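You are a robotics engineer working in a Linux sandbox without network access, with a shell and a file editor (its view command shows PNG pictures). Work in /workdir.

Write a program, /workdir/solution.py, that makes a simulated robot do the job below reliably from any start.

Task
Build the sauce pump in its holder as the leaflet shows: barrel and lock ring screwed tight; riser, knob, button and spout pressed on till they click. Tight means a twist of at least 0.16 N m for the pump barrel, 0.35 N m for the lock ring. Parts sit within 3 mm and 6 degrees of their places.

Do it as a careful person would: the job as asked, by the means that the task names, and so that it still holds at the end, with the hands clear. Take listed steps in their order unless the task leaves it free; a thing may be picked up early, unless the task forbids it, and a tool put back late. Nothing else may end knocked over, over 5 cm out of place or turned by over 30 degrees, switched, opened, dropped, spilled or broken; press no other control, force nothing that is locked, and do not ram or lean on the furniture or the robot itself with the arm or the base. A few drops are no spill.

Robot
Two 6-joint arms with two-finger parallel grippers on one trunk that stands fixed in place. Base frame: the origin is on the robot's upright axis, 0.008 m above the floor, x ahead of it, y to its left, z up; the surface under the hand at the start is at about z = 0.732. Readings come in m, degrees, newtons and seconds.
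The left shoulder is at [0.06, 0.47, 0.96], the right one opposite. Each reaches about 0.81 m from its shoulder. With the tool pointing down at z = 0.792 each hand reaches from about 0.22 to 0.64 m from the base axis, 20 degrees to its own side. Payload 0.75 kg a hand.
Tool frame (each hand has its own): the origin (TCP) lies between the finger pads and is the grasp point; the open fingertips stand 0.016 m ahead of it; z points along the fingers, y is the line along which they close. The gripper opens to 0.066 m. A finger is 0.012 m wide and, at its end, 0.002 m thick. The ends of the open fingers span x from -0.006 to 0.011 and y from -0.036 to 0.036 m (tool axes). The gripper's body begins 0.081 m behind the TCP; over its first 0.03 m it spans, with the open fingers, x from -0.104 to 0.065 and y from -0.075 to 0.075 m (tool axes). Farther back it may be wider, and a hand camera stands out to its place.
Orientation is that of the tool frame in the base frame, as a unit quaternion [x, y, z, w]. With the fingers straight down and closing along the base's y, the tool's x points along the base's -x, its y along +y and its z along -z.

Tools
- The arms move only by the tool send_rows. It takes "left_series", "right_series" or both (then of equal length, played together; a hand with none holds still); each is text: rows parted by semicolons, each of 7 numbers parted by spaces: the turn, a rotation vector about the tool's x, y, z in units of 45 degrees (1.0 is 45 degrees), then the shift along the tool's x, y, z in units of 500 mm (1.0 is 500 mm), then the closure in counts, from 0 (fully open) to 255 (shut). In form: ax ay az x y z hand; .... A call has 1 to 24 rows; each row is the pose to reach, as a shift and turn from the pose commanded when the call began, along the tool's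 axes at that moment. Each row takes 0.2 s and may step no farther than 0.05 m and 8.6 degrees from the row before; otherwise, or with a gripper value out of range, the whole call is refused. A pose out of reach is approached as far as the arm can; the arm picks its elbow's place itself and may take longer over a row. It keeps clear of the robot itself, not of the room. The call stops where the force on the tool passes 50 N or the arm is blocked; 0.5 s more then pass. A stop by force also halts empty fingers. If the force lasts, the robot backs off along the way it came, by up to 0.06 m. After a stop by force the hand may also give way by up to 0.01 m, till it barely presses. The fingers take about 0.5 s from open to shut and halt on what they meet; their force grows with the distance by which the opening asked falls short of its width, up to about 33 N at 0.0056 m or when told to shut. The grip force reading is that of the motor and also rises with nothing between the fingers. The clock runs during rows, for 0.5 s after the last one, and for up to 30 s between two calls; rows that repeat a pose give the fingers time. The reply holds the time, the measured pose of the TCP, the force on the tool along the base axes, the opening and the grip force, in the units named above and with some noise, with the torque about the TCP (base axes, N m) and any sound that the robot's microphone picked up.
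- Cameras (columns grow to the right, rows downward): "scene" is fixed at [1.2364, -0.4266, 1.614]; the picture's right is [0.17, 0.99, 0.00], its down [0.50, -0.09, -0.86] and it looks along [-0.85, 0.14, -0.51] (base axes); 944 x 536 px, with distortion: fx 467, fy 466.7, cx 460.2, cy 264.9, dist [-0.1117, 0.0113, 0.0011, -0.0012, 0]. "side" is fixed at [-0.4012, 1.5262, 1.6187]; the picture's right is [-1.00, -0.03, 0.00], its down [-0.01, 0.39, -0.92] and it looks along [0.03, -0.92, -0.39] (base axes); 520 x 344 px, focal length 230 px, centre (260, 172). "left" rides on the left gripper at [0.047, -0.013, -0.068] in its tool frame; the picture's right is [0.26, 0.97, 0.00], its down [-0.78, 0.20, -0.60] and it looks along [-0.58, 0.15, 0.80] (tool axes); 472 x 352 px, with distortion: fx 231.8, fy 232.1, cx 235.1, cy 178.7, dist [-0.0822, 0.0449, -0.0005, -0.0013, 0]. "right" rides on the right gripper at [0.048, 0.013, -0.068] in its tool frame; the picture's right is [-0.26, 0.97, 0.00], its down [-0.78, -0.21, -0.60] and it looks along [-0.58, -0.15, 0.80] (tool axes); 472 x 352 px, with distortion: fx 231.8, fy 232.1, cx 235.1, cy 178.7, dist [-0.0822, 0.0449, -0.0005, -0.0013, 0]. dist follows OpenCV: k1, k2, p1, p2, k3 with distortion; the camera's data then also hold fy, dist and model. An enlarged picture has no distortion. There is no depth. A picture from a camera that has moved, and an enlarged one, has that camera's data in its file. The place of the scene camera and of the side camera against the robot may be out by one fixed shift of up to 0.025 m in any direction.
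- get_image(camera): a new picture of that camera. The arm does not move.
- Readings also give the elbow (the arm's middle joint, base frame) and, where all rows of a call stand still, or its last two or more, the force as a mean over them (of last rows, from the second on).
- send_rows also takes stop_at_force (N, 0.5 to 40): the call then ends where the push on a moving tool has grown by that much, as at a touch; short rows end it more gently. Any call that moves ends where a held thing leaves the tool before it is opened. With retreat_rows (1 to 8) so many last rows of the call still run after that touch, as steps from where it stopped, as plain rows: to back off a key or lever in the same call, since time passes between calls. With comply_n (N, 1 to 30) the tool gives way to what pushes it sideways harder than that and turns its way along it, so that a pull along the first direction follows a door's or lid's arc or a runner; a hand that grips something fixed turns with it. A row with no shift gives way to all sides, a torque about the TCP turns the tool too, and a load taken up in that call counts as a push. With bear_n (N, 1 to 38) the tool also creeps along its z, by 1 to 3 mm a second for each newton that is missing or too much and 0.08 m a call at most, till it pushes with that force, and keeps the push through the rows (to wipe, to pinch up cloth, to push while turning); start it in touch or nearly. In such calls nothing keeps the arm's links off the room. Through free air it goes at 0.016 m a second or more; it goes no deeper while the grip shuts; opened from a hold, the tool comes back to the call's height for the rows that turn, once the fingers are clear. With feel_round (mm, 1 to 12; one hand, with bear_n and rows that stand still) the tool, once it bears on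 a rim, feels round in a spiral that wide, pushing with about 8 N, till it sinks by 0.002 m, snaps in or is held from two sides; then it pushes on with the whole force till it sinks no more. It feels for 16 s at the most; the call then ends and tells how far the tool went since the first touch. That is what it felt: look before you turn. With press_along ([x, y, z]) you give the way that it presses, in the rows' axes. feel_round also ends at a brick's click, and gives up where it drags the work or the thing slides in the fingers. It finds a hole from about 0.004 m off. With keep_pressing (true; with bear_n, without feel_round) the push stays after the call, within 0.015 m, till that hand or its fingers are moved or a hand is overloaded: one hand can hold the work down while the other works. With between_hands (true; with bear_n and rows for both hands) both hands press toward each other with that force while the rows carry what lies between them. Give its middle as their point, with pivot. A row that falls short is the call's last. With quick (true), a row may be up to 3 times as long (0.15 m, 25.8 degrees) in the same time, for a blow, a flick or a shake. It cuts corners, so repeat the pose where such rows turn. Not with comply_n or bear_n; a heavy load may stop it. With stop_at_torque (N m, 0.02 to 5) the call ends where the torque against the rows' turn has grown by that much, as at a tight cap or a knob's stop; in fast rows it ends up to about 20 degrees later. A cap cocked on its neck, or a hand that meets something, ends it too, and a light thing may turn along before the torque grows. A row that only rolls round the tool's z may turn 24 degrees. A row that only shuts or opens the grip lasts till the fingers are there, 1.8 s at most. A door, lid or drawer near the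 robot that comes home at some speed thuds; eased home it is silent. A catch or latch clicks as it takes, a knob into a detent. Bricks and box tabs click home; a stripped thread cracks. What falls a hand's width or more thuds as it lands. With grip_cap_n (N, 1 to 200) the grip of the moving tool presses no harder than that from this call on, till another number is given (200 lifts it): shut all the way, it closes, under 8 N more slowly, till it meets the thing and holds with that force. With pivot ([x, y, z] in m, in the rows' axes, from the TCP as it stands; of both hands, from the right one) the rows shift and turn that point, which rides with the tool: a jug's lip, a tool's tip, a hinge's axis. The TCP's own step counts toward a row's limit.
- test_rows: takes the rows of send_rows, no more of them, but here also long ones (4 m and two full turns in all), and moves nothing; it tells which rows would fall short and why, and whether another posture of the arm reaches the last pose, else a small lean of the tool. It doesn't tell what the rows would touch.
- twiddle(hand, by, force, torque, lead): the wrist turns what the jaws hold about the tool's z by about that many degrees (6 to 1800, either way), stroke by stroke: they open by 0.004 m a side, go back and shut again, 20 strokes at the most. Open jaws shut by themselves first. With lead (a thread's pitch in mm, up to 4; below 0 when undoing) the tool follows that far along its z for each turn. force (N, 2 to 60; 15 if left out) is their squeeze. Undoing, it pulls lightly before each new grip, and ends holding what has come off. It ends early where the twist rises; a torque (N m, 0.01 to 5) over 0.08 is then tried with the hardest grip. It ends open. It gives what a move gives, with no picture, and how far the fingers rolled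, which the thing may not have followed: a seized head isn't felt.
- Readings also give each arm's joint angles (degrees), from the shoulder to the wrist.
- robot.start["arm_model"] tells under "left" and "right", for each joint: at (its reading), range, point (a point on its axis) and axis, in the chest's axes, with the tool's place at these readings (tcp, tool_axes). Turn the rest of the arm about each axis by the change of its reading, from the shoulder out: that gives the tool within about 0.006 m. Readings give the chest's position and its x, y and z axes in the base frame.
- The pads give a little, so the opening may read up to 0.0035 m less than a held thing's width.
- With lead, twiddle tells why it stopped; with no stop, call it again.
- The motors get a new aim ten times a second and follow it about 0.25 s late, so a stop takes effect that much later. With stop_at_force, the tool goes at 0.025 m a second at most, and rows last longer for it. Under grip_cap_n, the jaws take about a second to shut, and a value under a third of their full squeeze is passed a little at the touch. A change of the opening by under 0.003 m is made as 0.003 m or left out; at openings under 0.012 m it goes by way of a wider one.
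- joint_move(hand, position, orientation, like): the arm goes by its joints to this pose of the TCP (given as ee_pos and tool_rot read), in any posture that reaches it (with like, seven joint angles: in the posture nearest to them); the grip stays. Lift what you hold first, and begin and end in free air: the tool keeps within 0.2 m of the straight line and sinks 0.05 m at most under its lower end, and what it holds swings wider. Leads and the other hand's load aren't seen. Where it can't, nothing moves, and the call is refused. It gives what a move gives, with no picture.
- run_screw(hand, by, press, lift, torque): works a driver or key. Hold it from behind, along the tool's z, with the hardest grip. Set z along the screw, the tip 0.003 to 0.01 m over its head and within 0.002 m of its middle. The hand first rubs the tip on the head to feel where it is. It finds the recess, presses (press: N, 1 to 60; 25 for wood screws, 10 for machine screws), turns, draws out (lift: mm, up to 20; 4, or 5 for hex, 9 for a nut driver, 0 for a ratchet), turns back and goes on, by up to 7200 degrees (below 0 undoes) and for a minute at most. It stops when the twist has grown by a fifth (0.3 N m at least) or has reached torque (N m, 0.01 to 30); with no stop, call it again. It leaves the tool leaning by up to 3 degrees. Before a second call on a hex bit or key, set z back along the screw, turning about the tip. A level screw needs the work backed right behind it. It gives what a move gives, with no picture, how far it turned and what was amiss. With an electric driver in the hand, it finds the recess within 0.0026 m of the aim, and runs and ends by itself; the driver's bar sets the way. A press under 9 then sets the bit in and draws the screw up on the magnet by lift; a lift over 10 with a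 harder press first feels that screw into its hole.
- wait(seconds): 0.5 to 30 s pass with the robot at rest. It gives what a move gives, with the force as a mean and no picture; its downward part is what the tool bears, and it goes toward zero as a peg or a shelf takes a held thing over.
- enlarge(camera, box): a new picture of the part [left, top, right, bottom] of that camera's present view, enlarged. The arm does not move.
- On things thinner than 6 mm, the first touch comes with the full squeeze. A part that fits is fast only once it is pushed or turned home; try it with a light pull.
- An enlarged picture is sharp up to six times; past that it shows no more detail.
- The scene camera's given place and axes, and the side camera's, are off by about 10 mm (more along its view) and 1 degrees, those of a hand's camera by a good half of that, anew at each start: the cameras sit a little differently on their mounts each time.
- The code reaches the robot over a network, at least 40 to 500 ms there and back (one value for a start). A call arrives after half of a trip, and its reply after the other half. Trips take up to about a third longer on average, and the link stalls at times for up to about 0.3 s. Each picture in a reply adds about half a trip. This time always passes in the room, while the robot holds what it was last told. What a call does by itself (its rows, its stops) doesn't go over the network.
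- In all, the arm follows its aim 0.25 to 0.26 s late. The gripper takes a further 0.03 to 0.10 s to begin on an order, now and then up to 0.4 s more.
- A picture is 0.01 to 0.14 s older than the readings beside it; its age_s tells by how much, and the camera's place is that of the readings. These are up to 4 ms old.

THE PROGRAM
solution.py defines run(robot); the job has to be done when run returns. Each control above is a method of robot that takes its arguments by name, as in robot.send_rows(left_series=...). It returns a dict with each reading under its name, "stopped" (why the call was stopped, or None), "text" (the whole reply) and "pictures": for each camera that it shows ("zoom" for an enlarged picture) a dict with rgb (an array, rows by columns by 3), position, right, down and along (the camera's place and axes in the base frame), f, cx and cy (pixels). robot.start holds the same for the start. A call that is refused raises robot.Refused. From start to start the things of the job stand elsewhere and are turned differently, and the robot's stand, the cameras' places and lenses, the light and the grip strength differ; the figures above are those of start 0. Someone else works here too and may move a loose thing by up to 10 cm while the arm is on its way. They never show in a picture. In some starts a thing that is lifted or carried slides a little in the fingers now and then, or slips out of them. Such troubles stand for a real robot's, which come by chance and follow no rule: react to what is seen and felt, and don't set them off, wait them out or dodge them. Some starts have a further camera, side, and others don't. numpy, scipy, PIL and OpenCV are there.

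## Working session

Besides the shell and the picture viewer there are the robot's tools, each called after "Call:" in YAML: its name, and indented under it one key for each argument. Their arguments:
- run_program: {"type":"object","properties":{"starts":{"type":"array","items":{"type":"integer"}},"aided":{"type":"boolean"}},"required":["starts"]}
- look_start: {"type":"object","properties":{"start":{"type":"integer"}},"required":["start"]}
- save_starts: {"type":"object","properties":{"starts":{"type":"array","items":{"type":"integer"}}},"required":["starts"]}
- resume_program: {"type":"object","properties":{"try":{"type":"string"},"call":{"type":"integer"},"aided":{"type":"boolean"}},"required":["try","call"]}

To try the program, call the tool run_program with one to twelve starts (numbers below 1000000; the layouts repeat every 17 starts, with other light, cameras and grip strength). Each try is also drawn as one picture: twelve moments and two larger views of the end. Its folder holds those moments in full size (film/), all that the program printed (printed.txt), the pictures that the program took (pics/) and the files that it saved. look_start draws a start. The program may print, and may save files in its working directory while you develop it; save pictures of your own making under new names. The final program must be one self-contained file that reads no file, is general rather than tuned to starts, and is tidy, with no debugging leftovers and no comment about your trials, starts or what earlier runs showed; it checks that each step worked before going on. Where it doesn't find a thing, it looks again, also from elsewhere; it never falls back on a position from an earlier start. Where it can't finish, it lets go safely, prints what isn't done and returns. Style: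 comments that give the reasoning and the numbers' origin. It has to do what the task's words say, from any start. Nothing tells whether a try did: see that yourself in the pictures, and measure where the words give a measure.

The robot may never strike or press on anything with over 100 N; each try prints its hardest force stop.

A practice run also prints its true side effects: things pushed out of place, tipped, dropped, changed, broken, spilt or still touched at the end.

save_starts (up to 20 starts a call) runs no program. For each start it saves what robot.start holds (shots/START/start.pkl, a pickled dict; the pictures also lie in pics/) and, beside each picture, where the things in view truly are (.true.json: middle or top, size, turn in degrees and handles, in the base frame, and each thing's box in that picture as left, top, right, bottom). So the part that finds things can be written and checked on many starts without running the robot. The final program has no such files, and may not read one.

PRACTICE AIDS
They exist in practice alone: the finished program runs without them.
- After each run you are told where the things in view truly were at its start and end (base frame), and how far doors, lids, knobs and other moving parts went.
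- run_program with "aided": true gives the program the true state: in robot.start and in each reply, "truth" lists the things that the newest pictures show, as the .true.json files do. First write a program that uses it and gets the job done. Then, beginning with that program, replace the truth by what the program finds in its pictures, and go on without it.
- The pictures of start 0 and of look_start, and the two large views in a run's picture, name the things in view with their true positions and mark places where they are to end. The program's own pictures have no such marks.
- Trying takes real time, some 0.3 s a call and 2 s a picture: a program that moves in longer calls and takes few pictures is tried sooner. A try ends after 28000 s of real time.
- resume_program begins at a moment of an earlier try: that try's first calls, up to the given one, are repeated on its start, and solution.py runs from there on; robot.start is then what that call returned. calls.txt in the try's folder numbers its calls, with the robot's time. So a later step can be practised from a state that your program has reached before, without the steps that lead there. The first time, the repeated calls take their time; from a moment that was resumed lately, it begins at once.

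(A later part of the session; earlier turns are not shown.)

View /workdir/tmp/a.png

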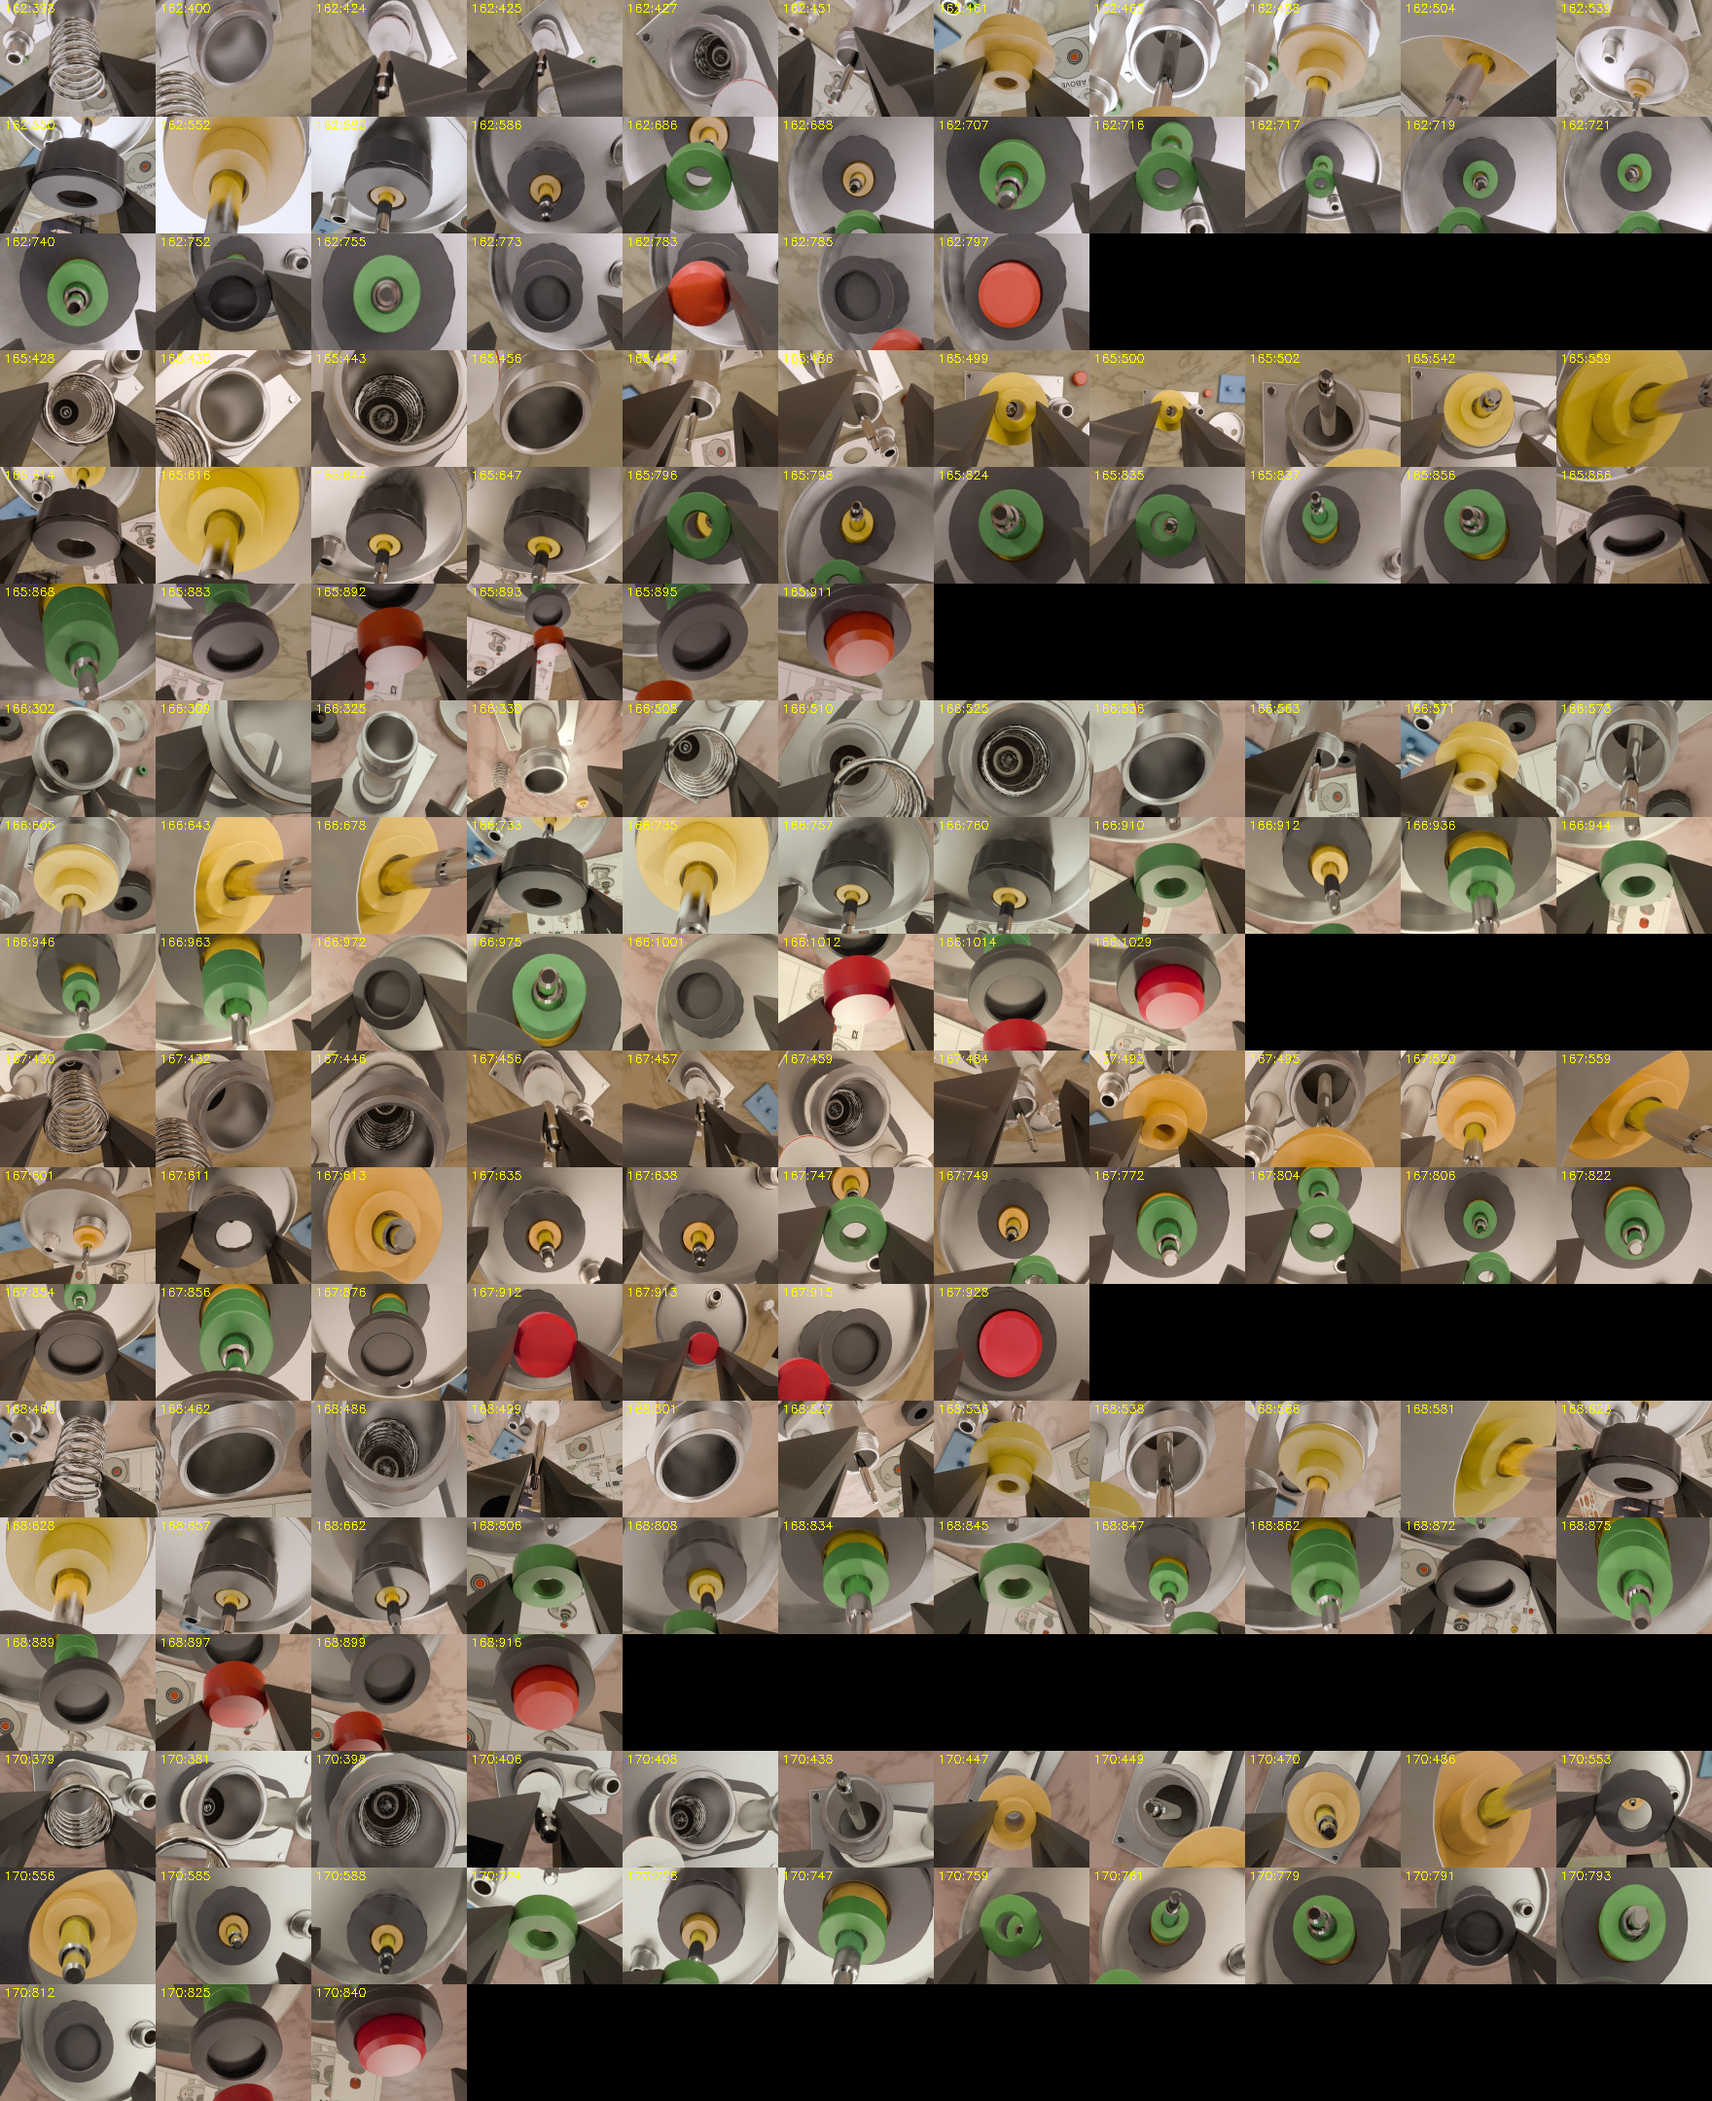

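```bash
cd /workdir
cat src/n_build.py
```

```text
# ---------------------------------------------------------------- building the pump

class Step:
    """How a part goes into the pump, in millimetres in the pump's frame.

    Its foot passes the first rim at the height mouth and ends at seat; the landmark is the part that shows where.
    It is let go short above the seat: there its thread begins, or the fingers can follow no farther.
    Below the height rubs it may grip the rod. If it catches on its way down, it hangs tilted by so many degrees.
    """

    def __init__(self, kind, landmark, x, mouth, seat, short=0, opening=12, snaps=False, torque=0.0, rubs=0, hangs=0):
        self.kind, self.landmark, self.snaps, self.torque, self.hangs = kind, landmark, snaps, torque, hangs
        self.seat = pose(position=np.array([x, 0, seat]) * MM)
        self.depth, self.short, self.opening = (mouth - seat - short) * MM, short * MM, opening * MM
        self.rubbing, self.thread = (rubs - seat) * MM, self.short if torque else 0

    def goal(self, pump):
        return Stop(shifted(pump.place @ self.seat, self.short * UP), 0, self.depth + 22 * MM, self.opening)

    def holds(self, pump, thing):
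        """Whether a part sits at this place, or on its thread, as closely as the cameras can tell."""
        place = shifted(pump.place @ self.seat, self.thread * UP)
        found = self.kind.like(thing.place, place)
        shift = apply(found, thing.shape.middle) - apply(place, thing.shape.middle)
        return length(shift[:2]) < 5 * MM and abs(shift[2]) < 4 * MM and distance(place, found)[1] < (self.hangs / 2 or 6)


# The order is the leaflet's.
STEPS = (Step(BLOCK, HOLDER, 0, 18, 5),
         Step(BALL, BLOCK, 0, 39, 17, short=17, opening=5),
         Step(BALL, BLOCK, SPAN, 39, 17, short=22, opening=5),
         Step(BARREL, BLOCK, 0, 39, 27, short=4, opening=24, torque=0.16),
         Step(RISER, BLOCK, SPAN, 39, 27, opening=20, snaps=True),
         Step(SPRING, BARREL, 0, 128, 27, short=76, opening=6),
         Step(PISTON, BARREL, 0, 128, 72),
         Step(GUIDE, BARREL, 0, 178, 118, rubs=163),
         Step(LID, GUIDE, 0, 178, 112, hangs=5),
         Step(LOCK_RING, GUIDE, 0, 178, 115, short=6, torque=0.35),
         Step(RING, LOCK_RING, 0, 178, 142, rubs=163),
         Step(RING, LOCK_RING, 0, 178, 151, rubs=163),
         Step(KNOB, RING, 0, 178, 167, snaps=True),
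         Step(BUTTON, KNOB, 0, 190, 185, snaps=True),
         Step(SPOUT, RISER, SPAN, 136, 119, snaps=True))
PITCH = 2 * MM
EARLY = 150  # degrees; a thread gets tight within 30 degrees of its end
HOLD_DOWN = 12  # newtons that keep the loose valve block in its holder while a thread is turned
PRESSES = range(8, 45, 6)  # newtons; a push fit takes up to about 32
PRESSING_HEIGHT = {RISER: 109 * MM, KNOB: 18 * MM, BUTTON: 15 * MM, SPOUT: 32 * MM}
TURNING_HEIGHT = {BARREL: 81 * MM, LOCK_RING: 15 * MM}  # the pads' middle: on the widest ring, with the tips clear of the lid


class Pump:
    """The parts mounted so far. They move as one, as the valve block has some play in the holder."""

    def __init__(self, bench):
        if not any(thing.kind is HOLDER for thing in bench.things):
            bench.things.append(find_again(bench, HOLDER))
        self.holder = holder = next(thing for thing in bench.things if thing.kind is HOLDER)
        self.parts = []
        self.place = pose(rot_z(bearing(holder.place[:3, 0])), holder.place[:3, 3])

    def part(self, kind):
        return [thing for thing in (self.holder, *self.parts) if thing.kind is kind][-1]

    def loose(self, bench, *kinds):
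        return [thing for thing in bench.things if thing.kind in kinds and thing not in self.parts]

    def move(self, change, landmark):
        self.place = change @ self.place
        for thing in {landmark, *self.parts}:
            thing.place = change @ thing.place

    def sighted(self, bench, landmark):
        """The share of a landmark's lines that its newest picture shows, and by how much the pump is then off."""
        turn = 0.7 if landmark.kind in (HOLDER, BLOCK) else 0.001
        place, share = fit(landmark.shape, landmark.place, landmark.views[-1:], (1.8, 1.8, 2.5, 0.001, 0.001, turn),
                           hiders=bench.hiders(landmark))
        log(" mouth", round(share, 2), (place[:3, 3] - landmark.place[:3, 3]) / MM)
        return share, place @ inverse(landmark.place)


def peek(bench, thing, marks):
    """Take a close-up of these points of a thing, moving the hand aside just so far that its load does not hide them."""
    arm, points, choices = bench.working, bench.obstacles(), []
    room = bench.clearance(arm, arm.q, points).clip(max=SAFE) - 5 * MM
    # Under a heavy load the shoulder is better left as it is.
    toil = 10 if arm.taxed else 4 * ramp(burden(arm.q, arm.load), HEAVY - 0.1, HEAVY + 0.1)
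    for reach, heading in [(0, 0), *itertools.product((0.02, 0.04, 0.06, 0.09, 0.12), range(0, 360, 30))]:
        q, fine = arm.solve(shifted(arm.tool, reach * rot_z(heading) @ arm.inward(arm.tool[:3, 3])))
        if not reach or fine and np.all(bench.clearance(arm, q, points) > room):
            eye = apply(arm.forward(q), arm.mount[:3, 3])
            again = any(length(eye - view.eye) < 15 * MM for view in thing.views)
            cost = 4 * reach + 0.05 * strain(q) + 0.5 * again + toil * abs(q[1] - arm.q[1])
            choices.append((bench.shown(arm, q, thing, marks) - cost, q))
    q = max(choices, key=itemgetter(0))[1]
    arm.follow(arm.arc(arm.q, q, 15 * MM))
    bench.held.place = arm.tool @ bench.grip
    thing.views.append(arm.close_up(marks, 1.5))


def locate_mouth(bench, pump, step):
    """Measure the pump's place from the posture that will mount the part, so that the arm's own errors cancel."""
    landmark, mouth = pump.part(step.landmark), apply(pump.place @ step.seat, (step.short + step.depth) * UP)
    away = np.linalg.norm((landmark.skin - mouth) * [1, 1, 3], axis=1)
    marks, landmark.views = landmark.skin[away < away.min() + 15 * MM], []
    share, change = 0, None
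    for _ in range(3):
        if share < 1.4 * FOUND:
            peek(bench, landmark, marks[::len(marks) // 40 + 1])
            share, change = max((share, change), pump.sighted(bench, landmark), key=itemgetter(0))
    if share < FOUND:
        raise Trouble(f"the {step.landmark.name} does not show where it should")
    pump.move(change, landmark)
    return change


def locate_part(bench, pump, thing):
    """Measure a mounted part with the hand that hovers over it: the two arms may disagree by 5 mm."""
    bench.snap(bench.working, thing)
    share, change = pump.sighted(bench, thing)
    if share > 1.2 * FOUND:
        pump.move(change, thing)


def snap_home(bench, place):
    """Press the held part ever harder until it is heard to snap in, or slides in the fingers."""
    lowest = min(height_over(bench, place) - 4 * MM, -2.5 * MM)
    for force in PRESSES:
        if bench.working.snaps or glide(bench, place, [height_over(bench, place) - 1 * MM] * 3, force) < lowest:
            break
    trace()


def press(bench, pump, thing):
    """Press a part home with the tips of the shut fingers."""
    top, points, choices = apply(thing.place, PRESSING_HEIGHT[thing.kind] * UP), bench.obstacles(thing), []
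    tip = np.array([PAD_X, 0, TIP_Z])
    for arm, lean, heading in itertools.product(bench.arms, range(0, 46, 5), SPINS):
        tool = tool_pose(top, heading, lean) @ pose(position=-tip)
        q, fine = arm.solve([tool, shifted(tool, 25 * MM * UP)])
        if fine.all() and elbow_room(points, tool, 0, 0) > 2 * MM:
            choices.append(((lean / 25) ** 2 + strain(q).max(), arm, tool))
    if not choices:
        raise Trouble("no hand can press it")
    _, arm, tool = min(choices, key=itemgetter(0))
    bench.travel(arm, arm.postures(shifted(tool, 25 * MM * UP)), 0)
    locate_part(bench, pump, thing)
    tool = shifted(tool, apply(thing.place, PRESSING_HEIGHT[thing.kind] * UP) - top)
    arm.settle(shifted(tool, 7 * MM * UP), -UP, 1.2 * MM, tip)
    arm.snaps = 0
    for force in (0, 2, 4, *PRESSES):
        if not arm.snaps and length((arm.tool - tool)[:2, 3]) < 5 * MM:
            arm.bear([shifted(tool, (arm.tool[2, 3] - tool[2, 3] - (2 if force < 8 else 1) * MM) * UP)] * 3, force, tip)
            log(" press", force, miss(arm, tool), arm.force, extra(arm))
    arm.bear([arm.tool] * 2, 0)
    arm.move(shifted(tool, 25 * MM * UP), 8 * MM)
    if not arm.snaps:
        print(f"The {thing.kind.name} was pressed on firmly, but no click was heard.")


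def draw_out(bench, place, depth):
    """Lift the held part straight out of a place. Returns whether it came clear."""
    arm = bench.working
    for more in (18 * MM, 30 * MM):
        heights = np.linspace(height_over(bench, place), depth + more, 14)
        path = arm.postures([shifted(place, height * UP) @ inverse(bench.grip) for height in heights])
        arm.follow(arm.spared(path, bench.grip[:3, 3]))
        if height_over(bench, place) > depth + 8 * MM:
            return True
    return False


def line_up(bench, pump, step, thing):
    """Get a part to hang just above its mouth. Returns its pose at its place."""
    goal = step.goal(pump)
    off = thing.middle - apply(goal.place, thing.shape.middle)
    if not bench.held and length(off[:2]) < 5 * MM and -5 * MM < off[2] < step.rubbing:
        # It sticks on the rod. If it were lifted, the piston would come along.
        take(bench, thing, next_hold(bench, thing, goal, False), 0)
        if bench.held:
            return shifted(thing.kind.like(goal.place, thing.place), (thing.place - goal.place)[:3, 3] * [1, 1, 0])
    place = bring(bench, thing, goal)
    arm, place = bench.working, locate_mouth(bench, pump, step) @ place
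    arm.follow(arm.spared(arm.line(arm.tool, shifted(place, (step.depth + 18 * MM) * UP) @ inverse(bench.grip), 12 * MM)))
    arm.settle(shifted(place, (step.depth + 4 * MM) * UP) @ inverse(bench.grip), -UP, 0.8 * MM, bench.grip[:3, 3])
    return place


def insert(bench, pump, step, thing):
    """Lower a part into its place and let go. Returns whether it was heard to snap in."""
    place = line_up(bench, pump, step, thing)
    arm = bench.working
    arm.snaps = 0
    try:
        # Heights are known to 2 mm or so. Apart from the button's, no rim is under 7 mm above a part's place.
        # What is let drop the last part of its way has but one rim to pass.
        lowest, home = (1 * MM, 0.6 * step.depth) if step.short > step.thread else (-4 * MM, min(4.5 * MM, 0.6 * step.depth))
        if step.depth:
            place = feed(bench, place, lowest, home, step.rubbing)
        if step.hangs:
            stir(bench, place)
        elif height_over(bench, place) > max(2 * MM, step.rubbing) and not arm.snaps:
            check_grip(bench)
        if step.snaps:
            snap_home(bench, place)
    except Lost:
        raise
    except Trouble:
        trace()
        # A part that grips the rod is left there, as it would draw the piston out.
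        if not arm.snaps and height_over(bench, place) > step.rubbing and draw_out(bench, place, step.depth):
            raise
    log(" release", true(thing.kind.name))
    let_go(bench, step.opening)
    return arm.snaps > 0


def shows_in_place(bench, pump, step, thing):
    """Look whether a part that was let go has come to its place: from where the hand is, then from elsewhere.

    A slight tilt shows only from the side. So does the piston, whose head looks like the barrel's bore from above.
    """
    expected = thing.kind.like(shifted(pump.place @ step.seat, step.thread * UP))
    hanging = [expected @ pose(rot_y(-step.hangs), 2 * MM * UP)] if step.hangs else []
    for slant in (55, 45) if hanging or step.kind is PISTON else (None, 5, 35):
        thing.place = expected
        if slant:
            bench.look(thing, slant)
        else:
            bench.snap(bench.working, thing)
        share = bench.measure(thing, (1.5, 1.5, 1.5, 2, 2, 2), 1 + len(hanging), hanging)
        log(" after", round(share, 2), fmt(inverse(expected) @ thing.place), true(thing.kind.name))
        if share > max(FOUND, 0.6 * thing.clarity) and step.holds(pump, thing):
            return True
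    return False


def longest_stroke(bench, thing):
    """The arm and its poses, 4 degrees apart, that turn a mounted part farthest clockwise.

    An upright hand only rolls its wrist. Where the arms are too short for that, a leaning hand circles the part.
    """
    points, centre, best = bench.obstacles(thing), apply(thing.place, TURNING_HEIGHT[thing.kind] * UP), (0, None, None)
    for arm, lean, roll in itertools.product(bench.arms, range(0, 41, 5), (0, 180)):
        tools = drawn_back(np.array([tool_pose(centre, -heading, lean, roll) for heading in range(0, 720, 4)]), PAD_Z)
        q, fine = arm.solve([tools, drawn_back(tools, 22 * MM)])
        good = fine.all(0) & (strain(q).max(0) < 1.2)
        good[1:] &= np.abs(np.diff(q[0], axis=0)).max(1) < 0.3
        for run in np.split(np.arange(len(tools)), np.nonzero(~good)[0]):
            run = run[1:73]
            merit = len(run) * np.exp(-lean / 30 - strain(q[0, run]).sum() / (len(run) + 1))
            if merit > best[0] and all(elbow_room(points, tool, FULL_GAP, FULL_GAP) > 0 for tool in tools[run[::4]]):
                best = merit, arm, tools[run]
    if best[1] is None:
        raise Trouble("no hand can turn it")
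    return best[1:]


def turn(arm, first, span, left, torque, force):
    """Turn the gripped part by up to span degrees. Returns how far it went, whether it is tight and whether the pads slid.

    The twist is read between short calls, as a stop on torque misses a thread that is tight from the outset.
    The calls get shorter still when few degrees of the thread are left.
    """
    # The joints' friction shows in the reading, the more so the more the hand leans.
    friction = 0.12 + 0.12 * length(first[:2, 2])
    start, width, angle, firm, miss = shifted(first, (arm.tool[2, 3] - first[2, 3]) * UP), arm.gap, 0, 0, np.zeros(3)
    arm.bear([start] * 2, force)
    while angle < span and firm < 2 and abs(arm.gap - width) < 2 * MM and length(miss) < 4.5 * MM:
        step = 1 if arm.moment[2] > friction + 0.13 else np.clip(left - angle - 20, 4, 32)
        angles = np.linspace(angle, min(angle + step, span), int(step / 4) + 2)[1:]
        tools = [shifted(turned(start, rot_z(-each), apply(start, PAD_Z * UP)), -PITCH * each / 360 * UP) for each in angles]
        arm.bear(tools, force)
        angle, miss = angles[-1], (arm.tool - tools[-1])[:3, 3]
        firm = firm + 1 if arm.moment[2] > torque + friction + 0.12 else 0
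        _tr.append(f"{angle:.0f}:{arm.moment[2]:.2f}/{arm.force[2]:.0f}/{distance(arm.tool, tools[-1])[1]:.1f}/{distance(arm.tool, tools[-1])[0] / MM:.1f}{extra(arm)}")
    trace()
    arm.bear([arm.tool] * 2, 0)
    return angle, firm >= 2, miss[2] < -3.5 * MM


def screw(bench, pump, step, thing):
    """Turn a part that stands on its thread until it is tight, stroke by stroke."""
    arm, tools = longest_stroke(bench, thing)
    log(" stroke", arm.name, len(tools) * 4, "lean", round(angle_between(tools[0][:3, 2], -UP)), np.degrees(arm.solve(tools[[0, -1]])[0]).round().tolist())
    begun, force, higher, skip = thing.place, HOLD_DOWN, 0, 0
    left = 360 * (begun - pump.place @ step.seat)[2, 3] / PITCH
    bench.travel(arm, arm.postures(drawn_back(tools[0], 45 * MM)), FULL_GAP)
    locate_part(bench, pump, thing)
    while True:
        first = shifted(tools[skip], (thing.place - begun)[:3, 3] + higher * UP)
        arm.settle(first, first[:3, 2], 1.5 * MM)
        arm.set_gap(0)
        angle, tight, slid = turn(arm, first, 4 * (len(tools) - skip - 1), 0 if higher else left, step.torque, force)
        left -= angle
        thing.place = shifted(pump.place @ step.seat, PITCH * max(left, 0) / 360 * UP)
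        # Slippery pads need their hold for the twist. A thread may take up to a turn to catch.
        force, done = max(force - 4 * slid, 4), tight or left < -400
        if tight and left > EARLY and higher < 4 * MM:
            # The fingertips may have rubbed on what is below.
            done, higher = False, higher + 2.5 * MM
        arm.set_gap(FULL_GAP)
        arm.move(drawn_back(arm.tool, (45 if done else 22) * MM), 8 * MM)
        if done:
            break
        # The pads get little hold across the corners of a twelve-sided collar, so a short stroke is not begun alike again.
        end, skip = skip + int(angle / 4), (skip + 3) % min(8, len(tools)) if angle < 30 else 0
        arm.follow(arm.postures(drawn_back(tools[[*range(end, skip, -2), skip]], 22 * MM)))
    log(" tight", tight, left, force, true(thing.kind.name))
    if not tight:
        print(f"The {thing.kind.name} was turned until the fingers slipped, but the full twist was not felt.")
    elif left > EARLY:
        print(f"The {thing.kind.name} is tight {left:.0f} degrees before the end of its thread, so it may sit high.")


def in_the_way(bench, pump, ghost, thing):
    """Whether a part lies where these points of the pump will be, or will be hard to take once they are there."""
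    away = cKDTree(ghost).query(thing.skin)[0].min()
    # The fingers that set the valve block down come to just above the holder's wall, which a ball hardly tops.
    if away < (6 if thing.kind is BALL else 25) * MM or away > 0.25:
        return away < 0.25
    choices, points = sorted(picks(bench, thing), key=itemgetter(0)), bench.obstacles(thing)

    def easiest(*clouds, best=np.inf):
        for hold in choices:
            if hold.cost < best:
                best = min(best, hold.cost + sum(crowding(cloud, hold) for cloud in clouds))
        return best

    if easiest(points) == np.inf:
        points = bench.obstacles(*pump.loose(bench, *PARTS))
    limit = easiest(points) + STOPOVER
    return limit <= easiest(points, ghost, best=limit) < np.inf


def blocker(bench, pump, step, thing):
    """A loose part near this one or near its goal, without which there would be a way; or None."""
    goal, others = step.goal(pump), [other for other in pump.loose(bench, *PARTS) if other is not thing]
    for other in sorted(others, key=lambda other: cdist(other.skin, [thing.middle, goal.place[:3, 3]]).min())[:5]:
        bench.things.remove(other)
        first = cheapest_chain(bench, thing, goal, free_stops(bench, thing), False)[1]
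        bench.things.append(other)
        if first:
            return other
    return None


def find_on_pump(bench, pump, step):
    """A part that sits anywhere on its way into the pump, or None."""
    for height in np.arange(step.thread, step.short + step.depth + 10 * MM, 20 * MM):
        merit, thing = examine(bench, step.kind, [shifted(pump.place @ step.seat, (height + more * MM) * UP) for more in (0, -7, 7)])
        if merit > FOUND:
            return thing
    return None


def recover(bench, pump, step, thing, ghost):
    """Find a part that got lost, on its way from where it was last seen to where its ghost is."""
    bench.things.remove(thing)
    if length((ghost.middle - apply(pump.place @ step.seat, thing.shape.middle))[:2]) < 20 * MM:
        bench.ghosts = [ghost]
        found = find_on_pump(bench, pump, step)
    else:
        merit, found = examine(bench, thing.kind, [thing.place]) if sunk(bench, thing.kind, thing.place) > -15 * MM else (0, None)
        found = merit > 1.3 * FOUND and found
    found = found or find_again(bench, step.kind, thing.middle, ghost.middle)
    thing.place, thing.views, bench.ghosts = found.place, found.views, []
    bench.things.append(thing)
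    log("found", thing.middle, true(thing.kind.name))


def persist(bench, pump, step, thing, action, clearing=False):
    """Carry out an action on a part. If it goes wrong, start over, and first find the part unless it is still held."""
    for tries_left in reversed(range(7)):
        try:
            if bench.held and tries_left == 3:
                # A new grip is rid of any error in how the old one was measured.
                set_aside(bench, pump, step, thing)
            return action(bench, pump, step, thing)
        except Trouble as trouble:
            print(f"{thing.kind.name}: {trouble}")
            log("TROUBLE", trouble, true(thing.kind.name), extra(bench.working))
            ghost = Thing(step.kind, bench.working.tool @ bench.grip if bench.held else thing.place)
            if isinstance(trouble, Lost) or not bench.held:
                free_hand(bench)
            if not tries_left:
                raise
            other = isinstance(trouble, Barred) and not (clearing or bench.held) and blocker(bench, pump, step, thing)
        if other:
            log("ASIDE blocker", other.kind.name)
            persist(bench, pump, [later for later in STEPS if later.kind is other.kind][-1], other, set_aside, True)
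        elif not bench.held:
            recover(bench, pump, step, thing, ghost)


def set_aside(bench, pump, step, thing):
    bring(bench, thing, step.goal(pump), aside=True)


def set_in(bench, pump, step, thing):
    """Get a part to its place. Returns whether it was heard to snap in."""
    if not bench.held and step.holds(pump, thing):
        return False
    snapped = insert(bench, pump, step, thing)
    if not shows_in_place(bench, pump, step, thing):
        if not snapped:
            raise Lost("it does not show at its place")
        # Pulling it off would lift the whole pump.
        print(f"The {thing.kind.name} has clicked, but does not show quite at its place.")
    return snapped


def fasten(bench, pump, step, thing):
    """Screw or press on a part that is in place. It is not taken off again, as the valve block would come along."""
    thing.place = shifted(pump.place @ step.seat, step.thread * UP)
    for tries_left in reversed(range(3)):
        try:
            return screw(bench, pump, step, thing) if step.torque else press(bench, pump, thing)
        except Trouble as trouble:
            print(f"{thing.kind.name}: {trouble}")
            log("TROUBLE", trouble, true(thing.kind.name), extra(bench.working))
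            free_hand(bench)
            if not tries_left:
                raise
        check_pump(bench, pump)


def check_pump(bench, pump):
    """Look whether the valve block still sits in its holder."""
    block = pump.part(BLOCK)
    bench.look(block, 45)
    place, share = fit(block.shape, block.place, block.views[-1:], (2, 2, 1, 1, 1, 1), hiders=bench.hiders(block))
    if share < FOUND or BLOCK.apart(place, block.place) > 6 * MM:
        raise Trouble("the valve block has left its holder")


def carry_out(bench, pump, step):
    """One step of the leaflet, after moving the later parts that it would cover up."""
    if step.kind in (BLOCK, BARREL, RISER, LID):
        ghost = apply(pump.place @ step.seat, step.kind.shape.skin)
        for later in STEPS[STEPS.index(step) + 1:]:
            for thing in pump.loose(bench, later.kind):
                if in_the_way(bench, pump, ghost, thing):
                    log("ASIDE", thing.kind.name)
                    persist(bench, pump, later, thing, set_aside)
    if not pump.loose(bench, step.kind):
        bench.things.append(find_again(bench, step.kind))
    thing = pump.loose(bench, step.kind)[0]
    snapped = persist(bench, pump, step, thing, set_in)
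    if step.torque or step.snaps and not snapped:
        fasten(bench, pump, step, thing)
    thing.place = pump.place @ step.seat
    pump.parts.append(thing)


def withdraw(bench):
    """Put down what is still held, and take the hands clear."""
    for _ in range(3):
        if bench.held:
            points = bench.obstacles()
            choices = [hold for stop in free_stops(bench, bench.held) + [Stop(bench.origin, 5 * STOPOVER)] for hold in puts(bench, stop)]
            if choices:
                put_down(bench, min(choices, key=lambda hold: hold.cost + crowding(points, hold)))
    if bench.working:
        bench.travel(bench.working, PARKED)


def run(robot):
    bench, steps = Bench(robot), list(STEPS)
    try:
        take_stock(bench)
        pump = Pump(bench)
        while steps:
            carry_out(bench, pump, steps[0])
            del steps[0]
    except Exception as trouble:
        # Whatever has ended the work, the hands still have to let go.
        print(f"Stopped: {trouble}. Not done:", ", ".join(step.kind.name for step in steps))
    try:
        withdraw(bench)
    except (Trouble, robot.Refused) as trouble:
        print(f"The hands are not back at rest: {trouble}")
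```

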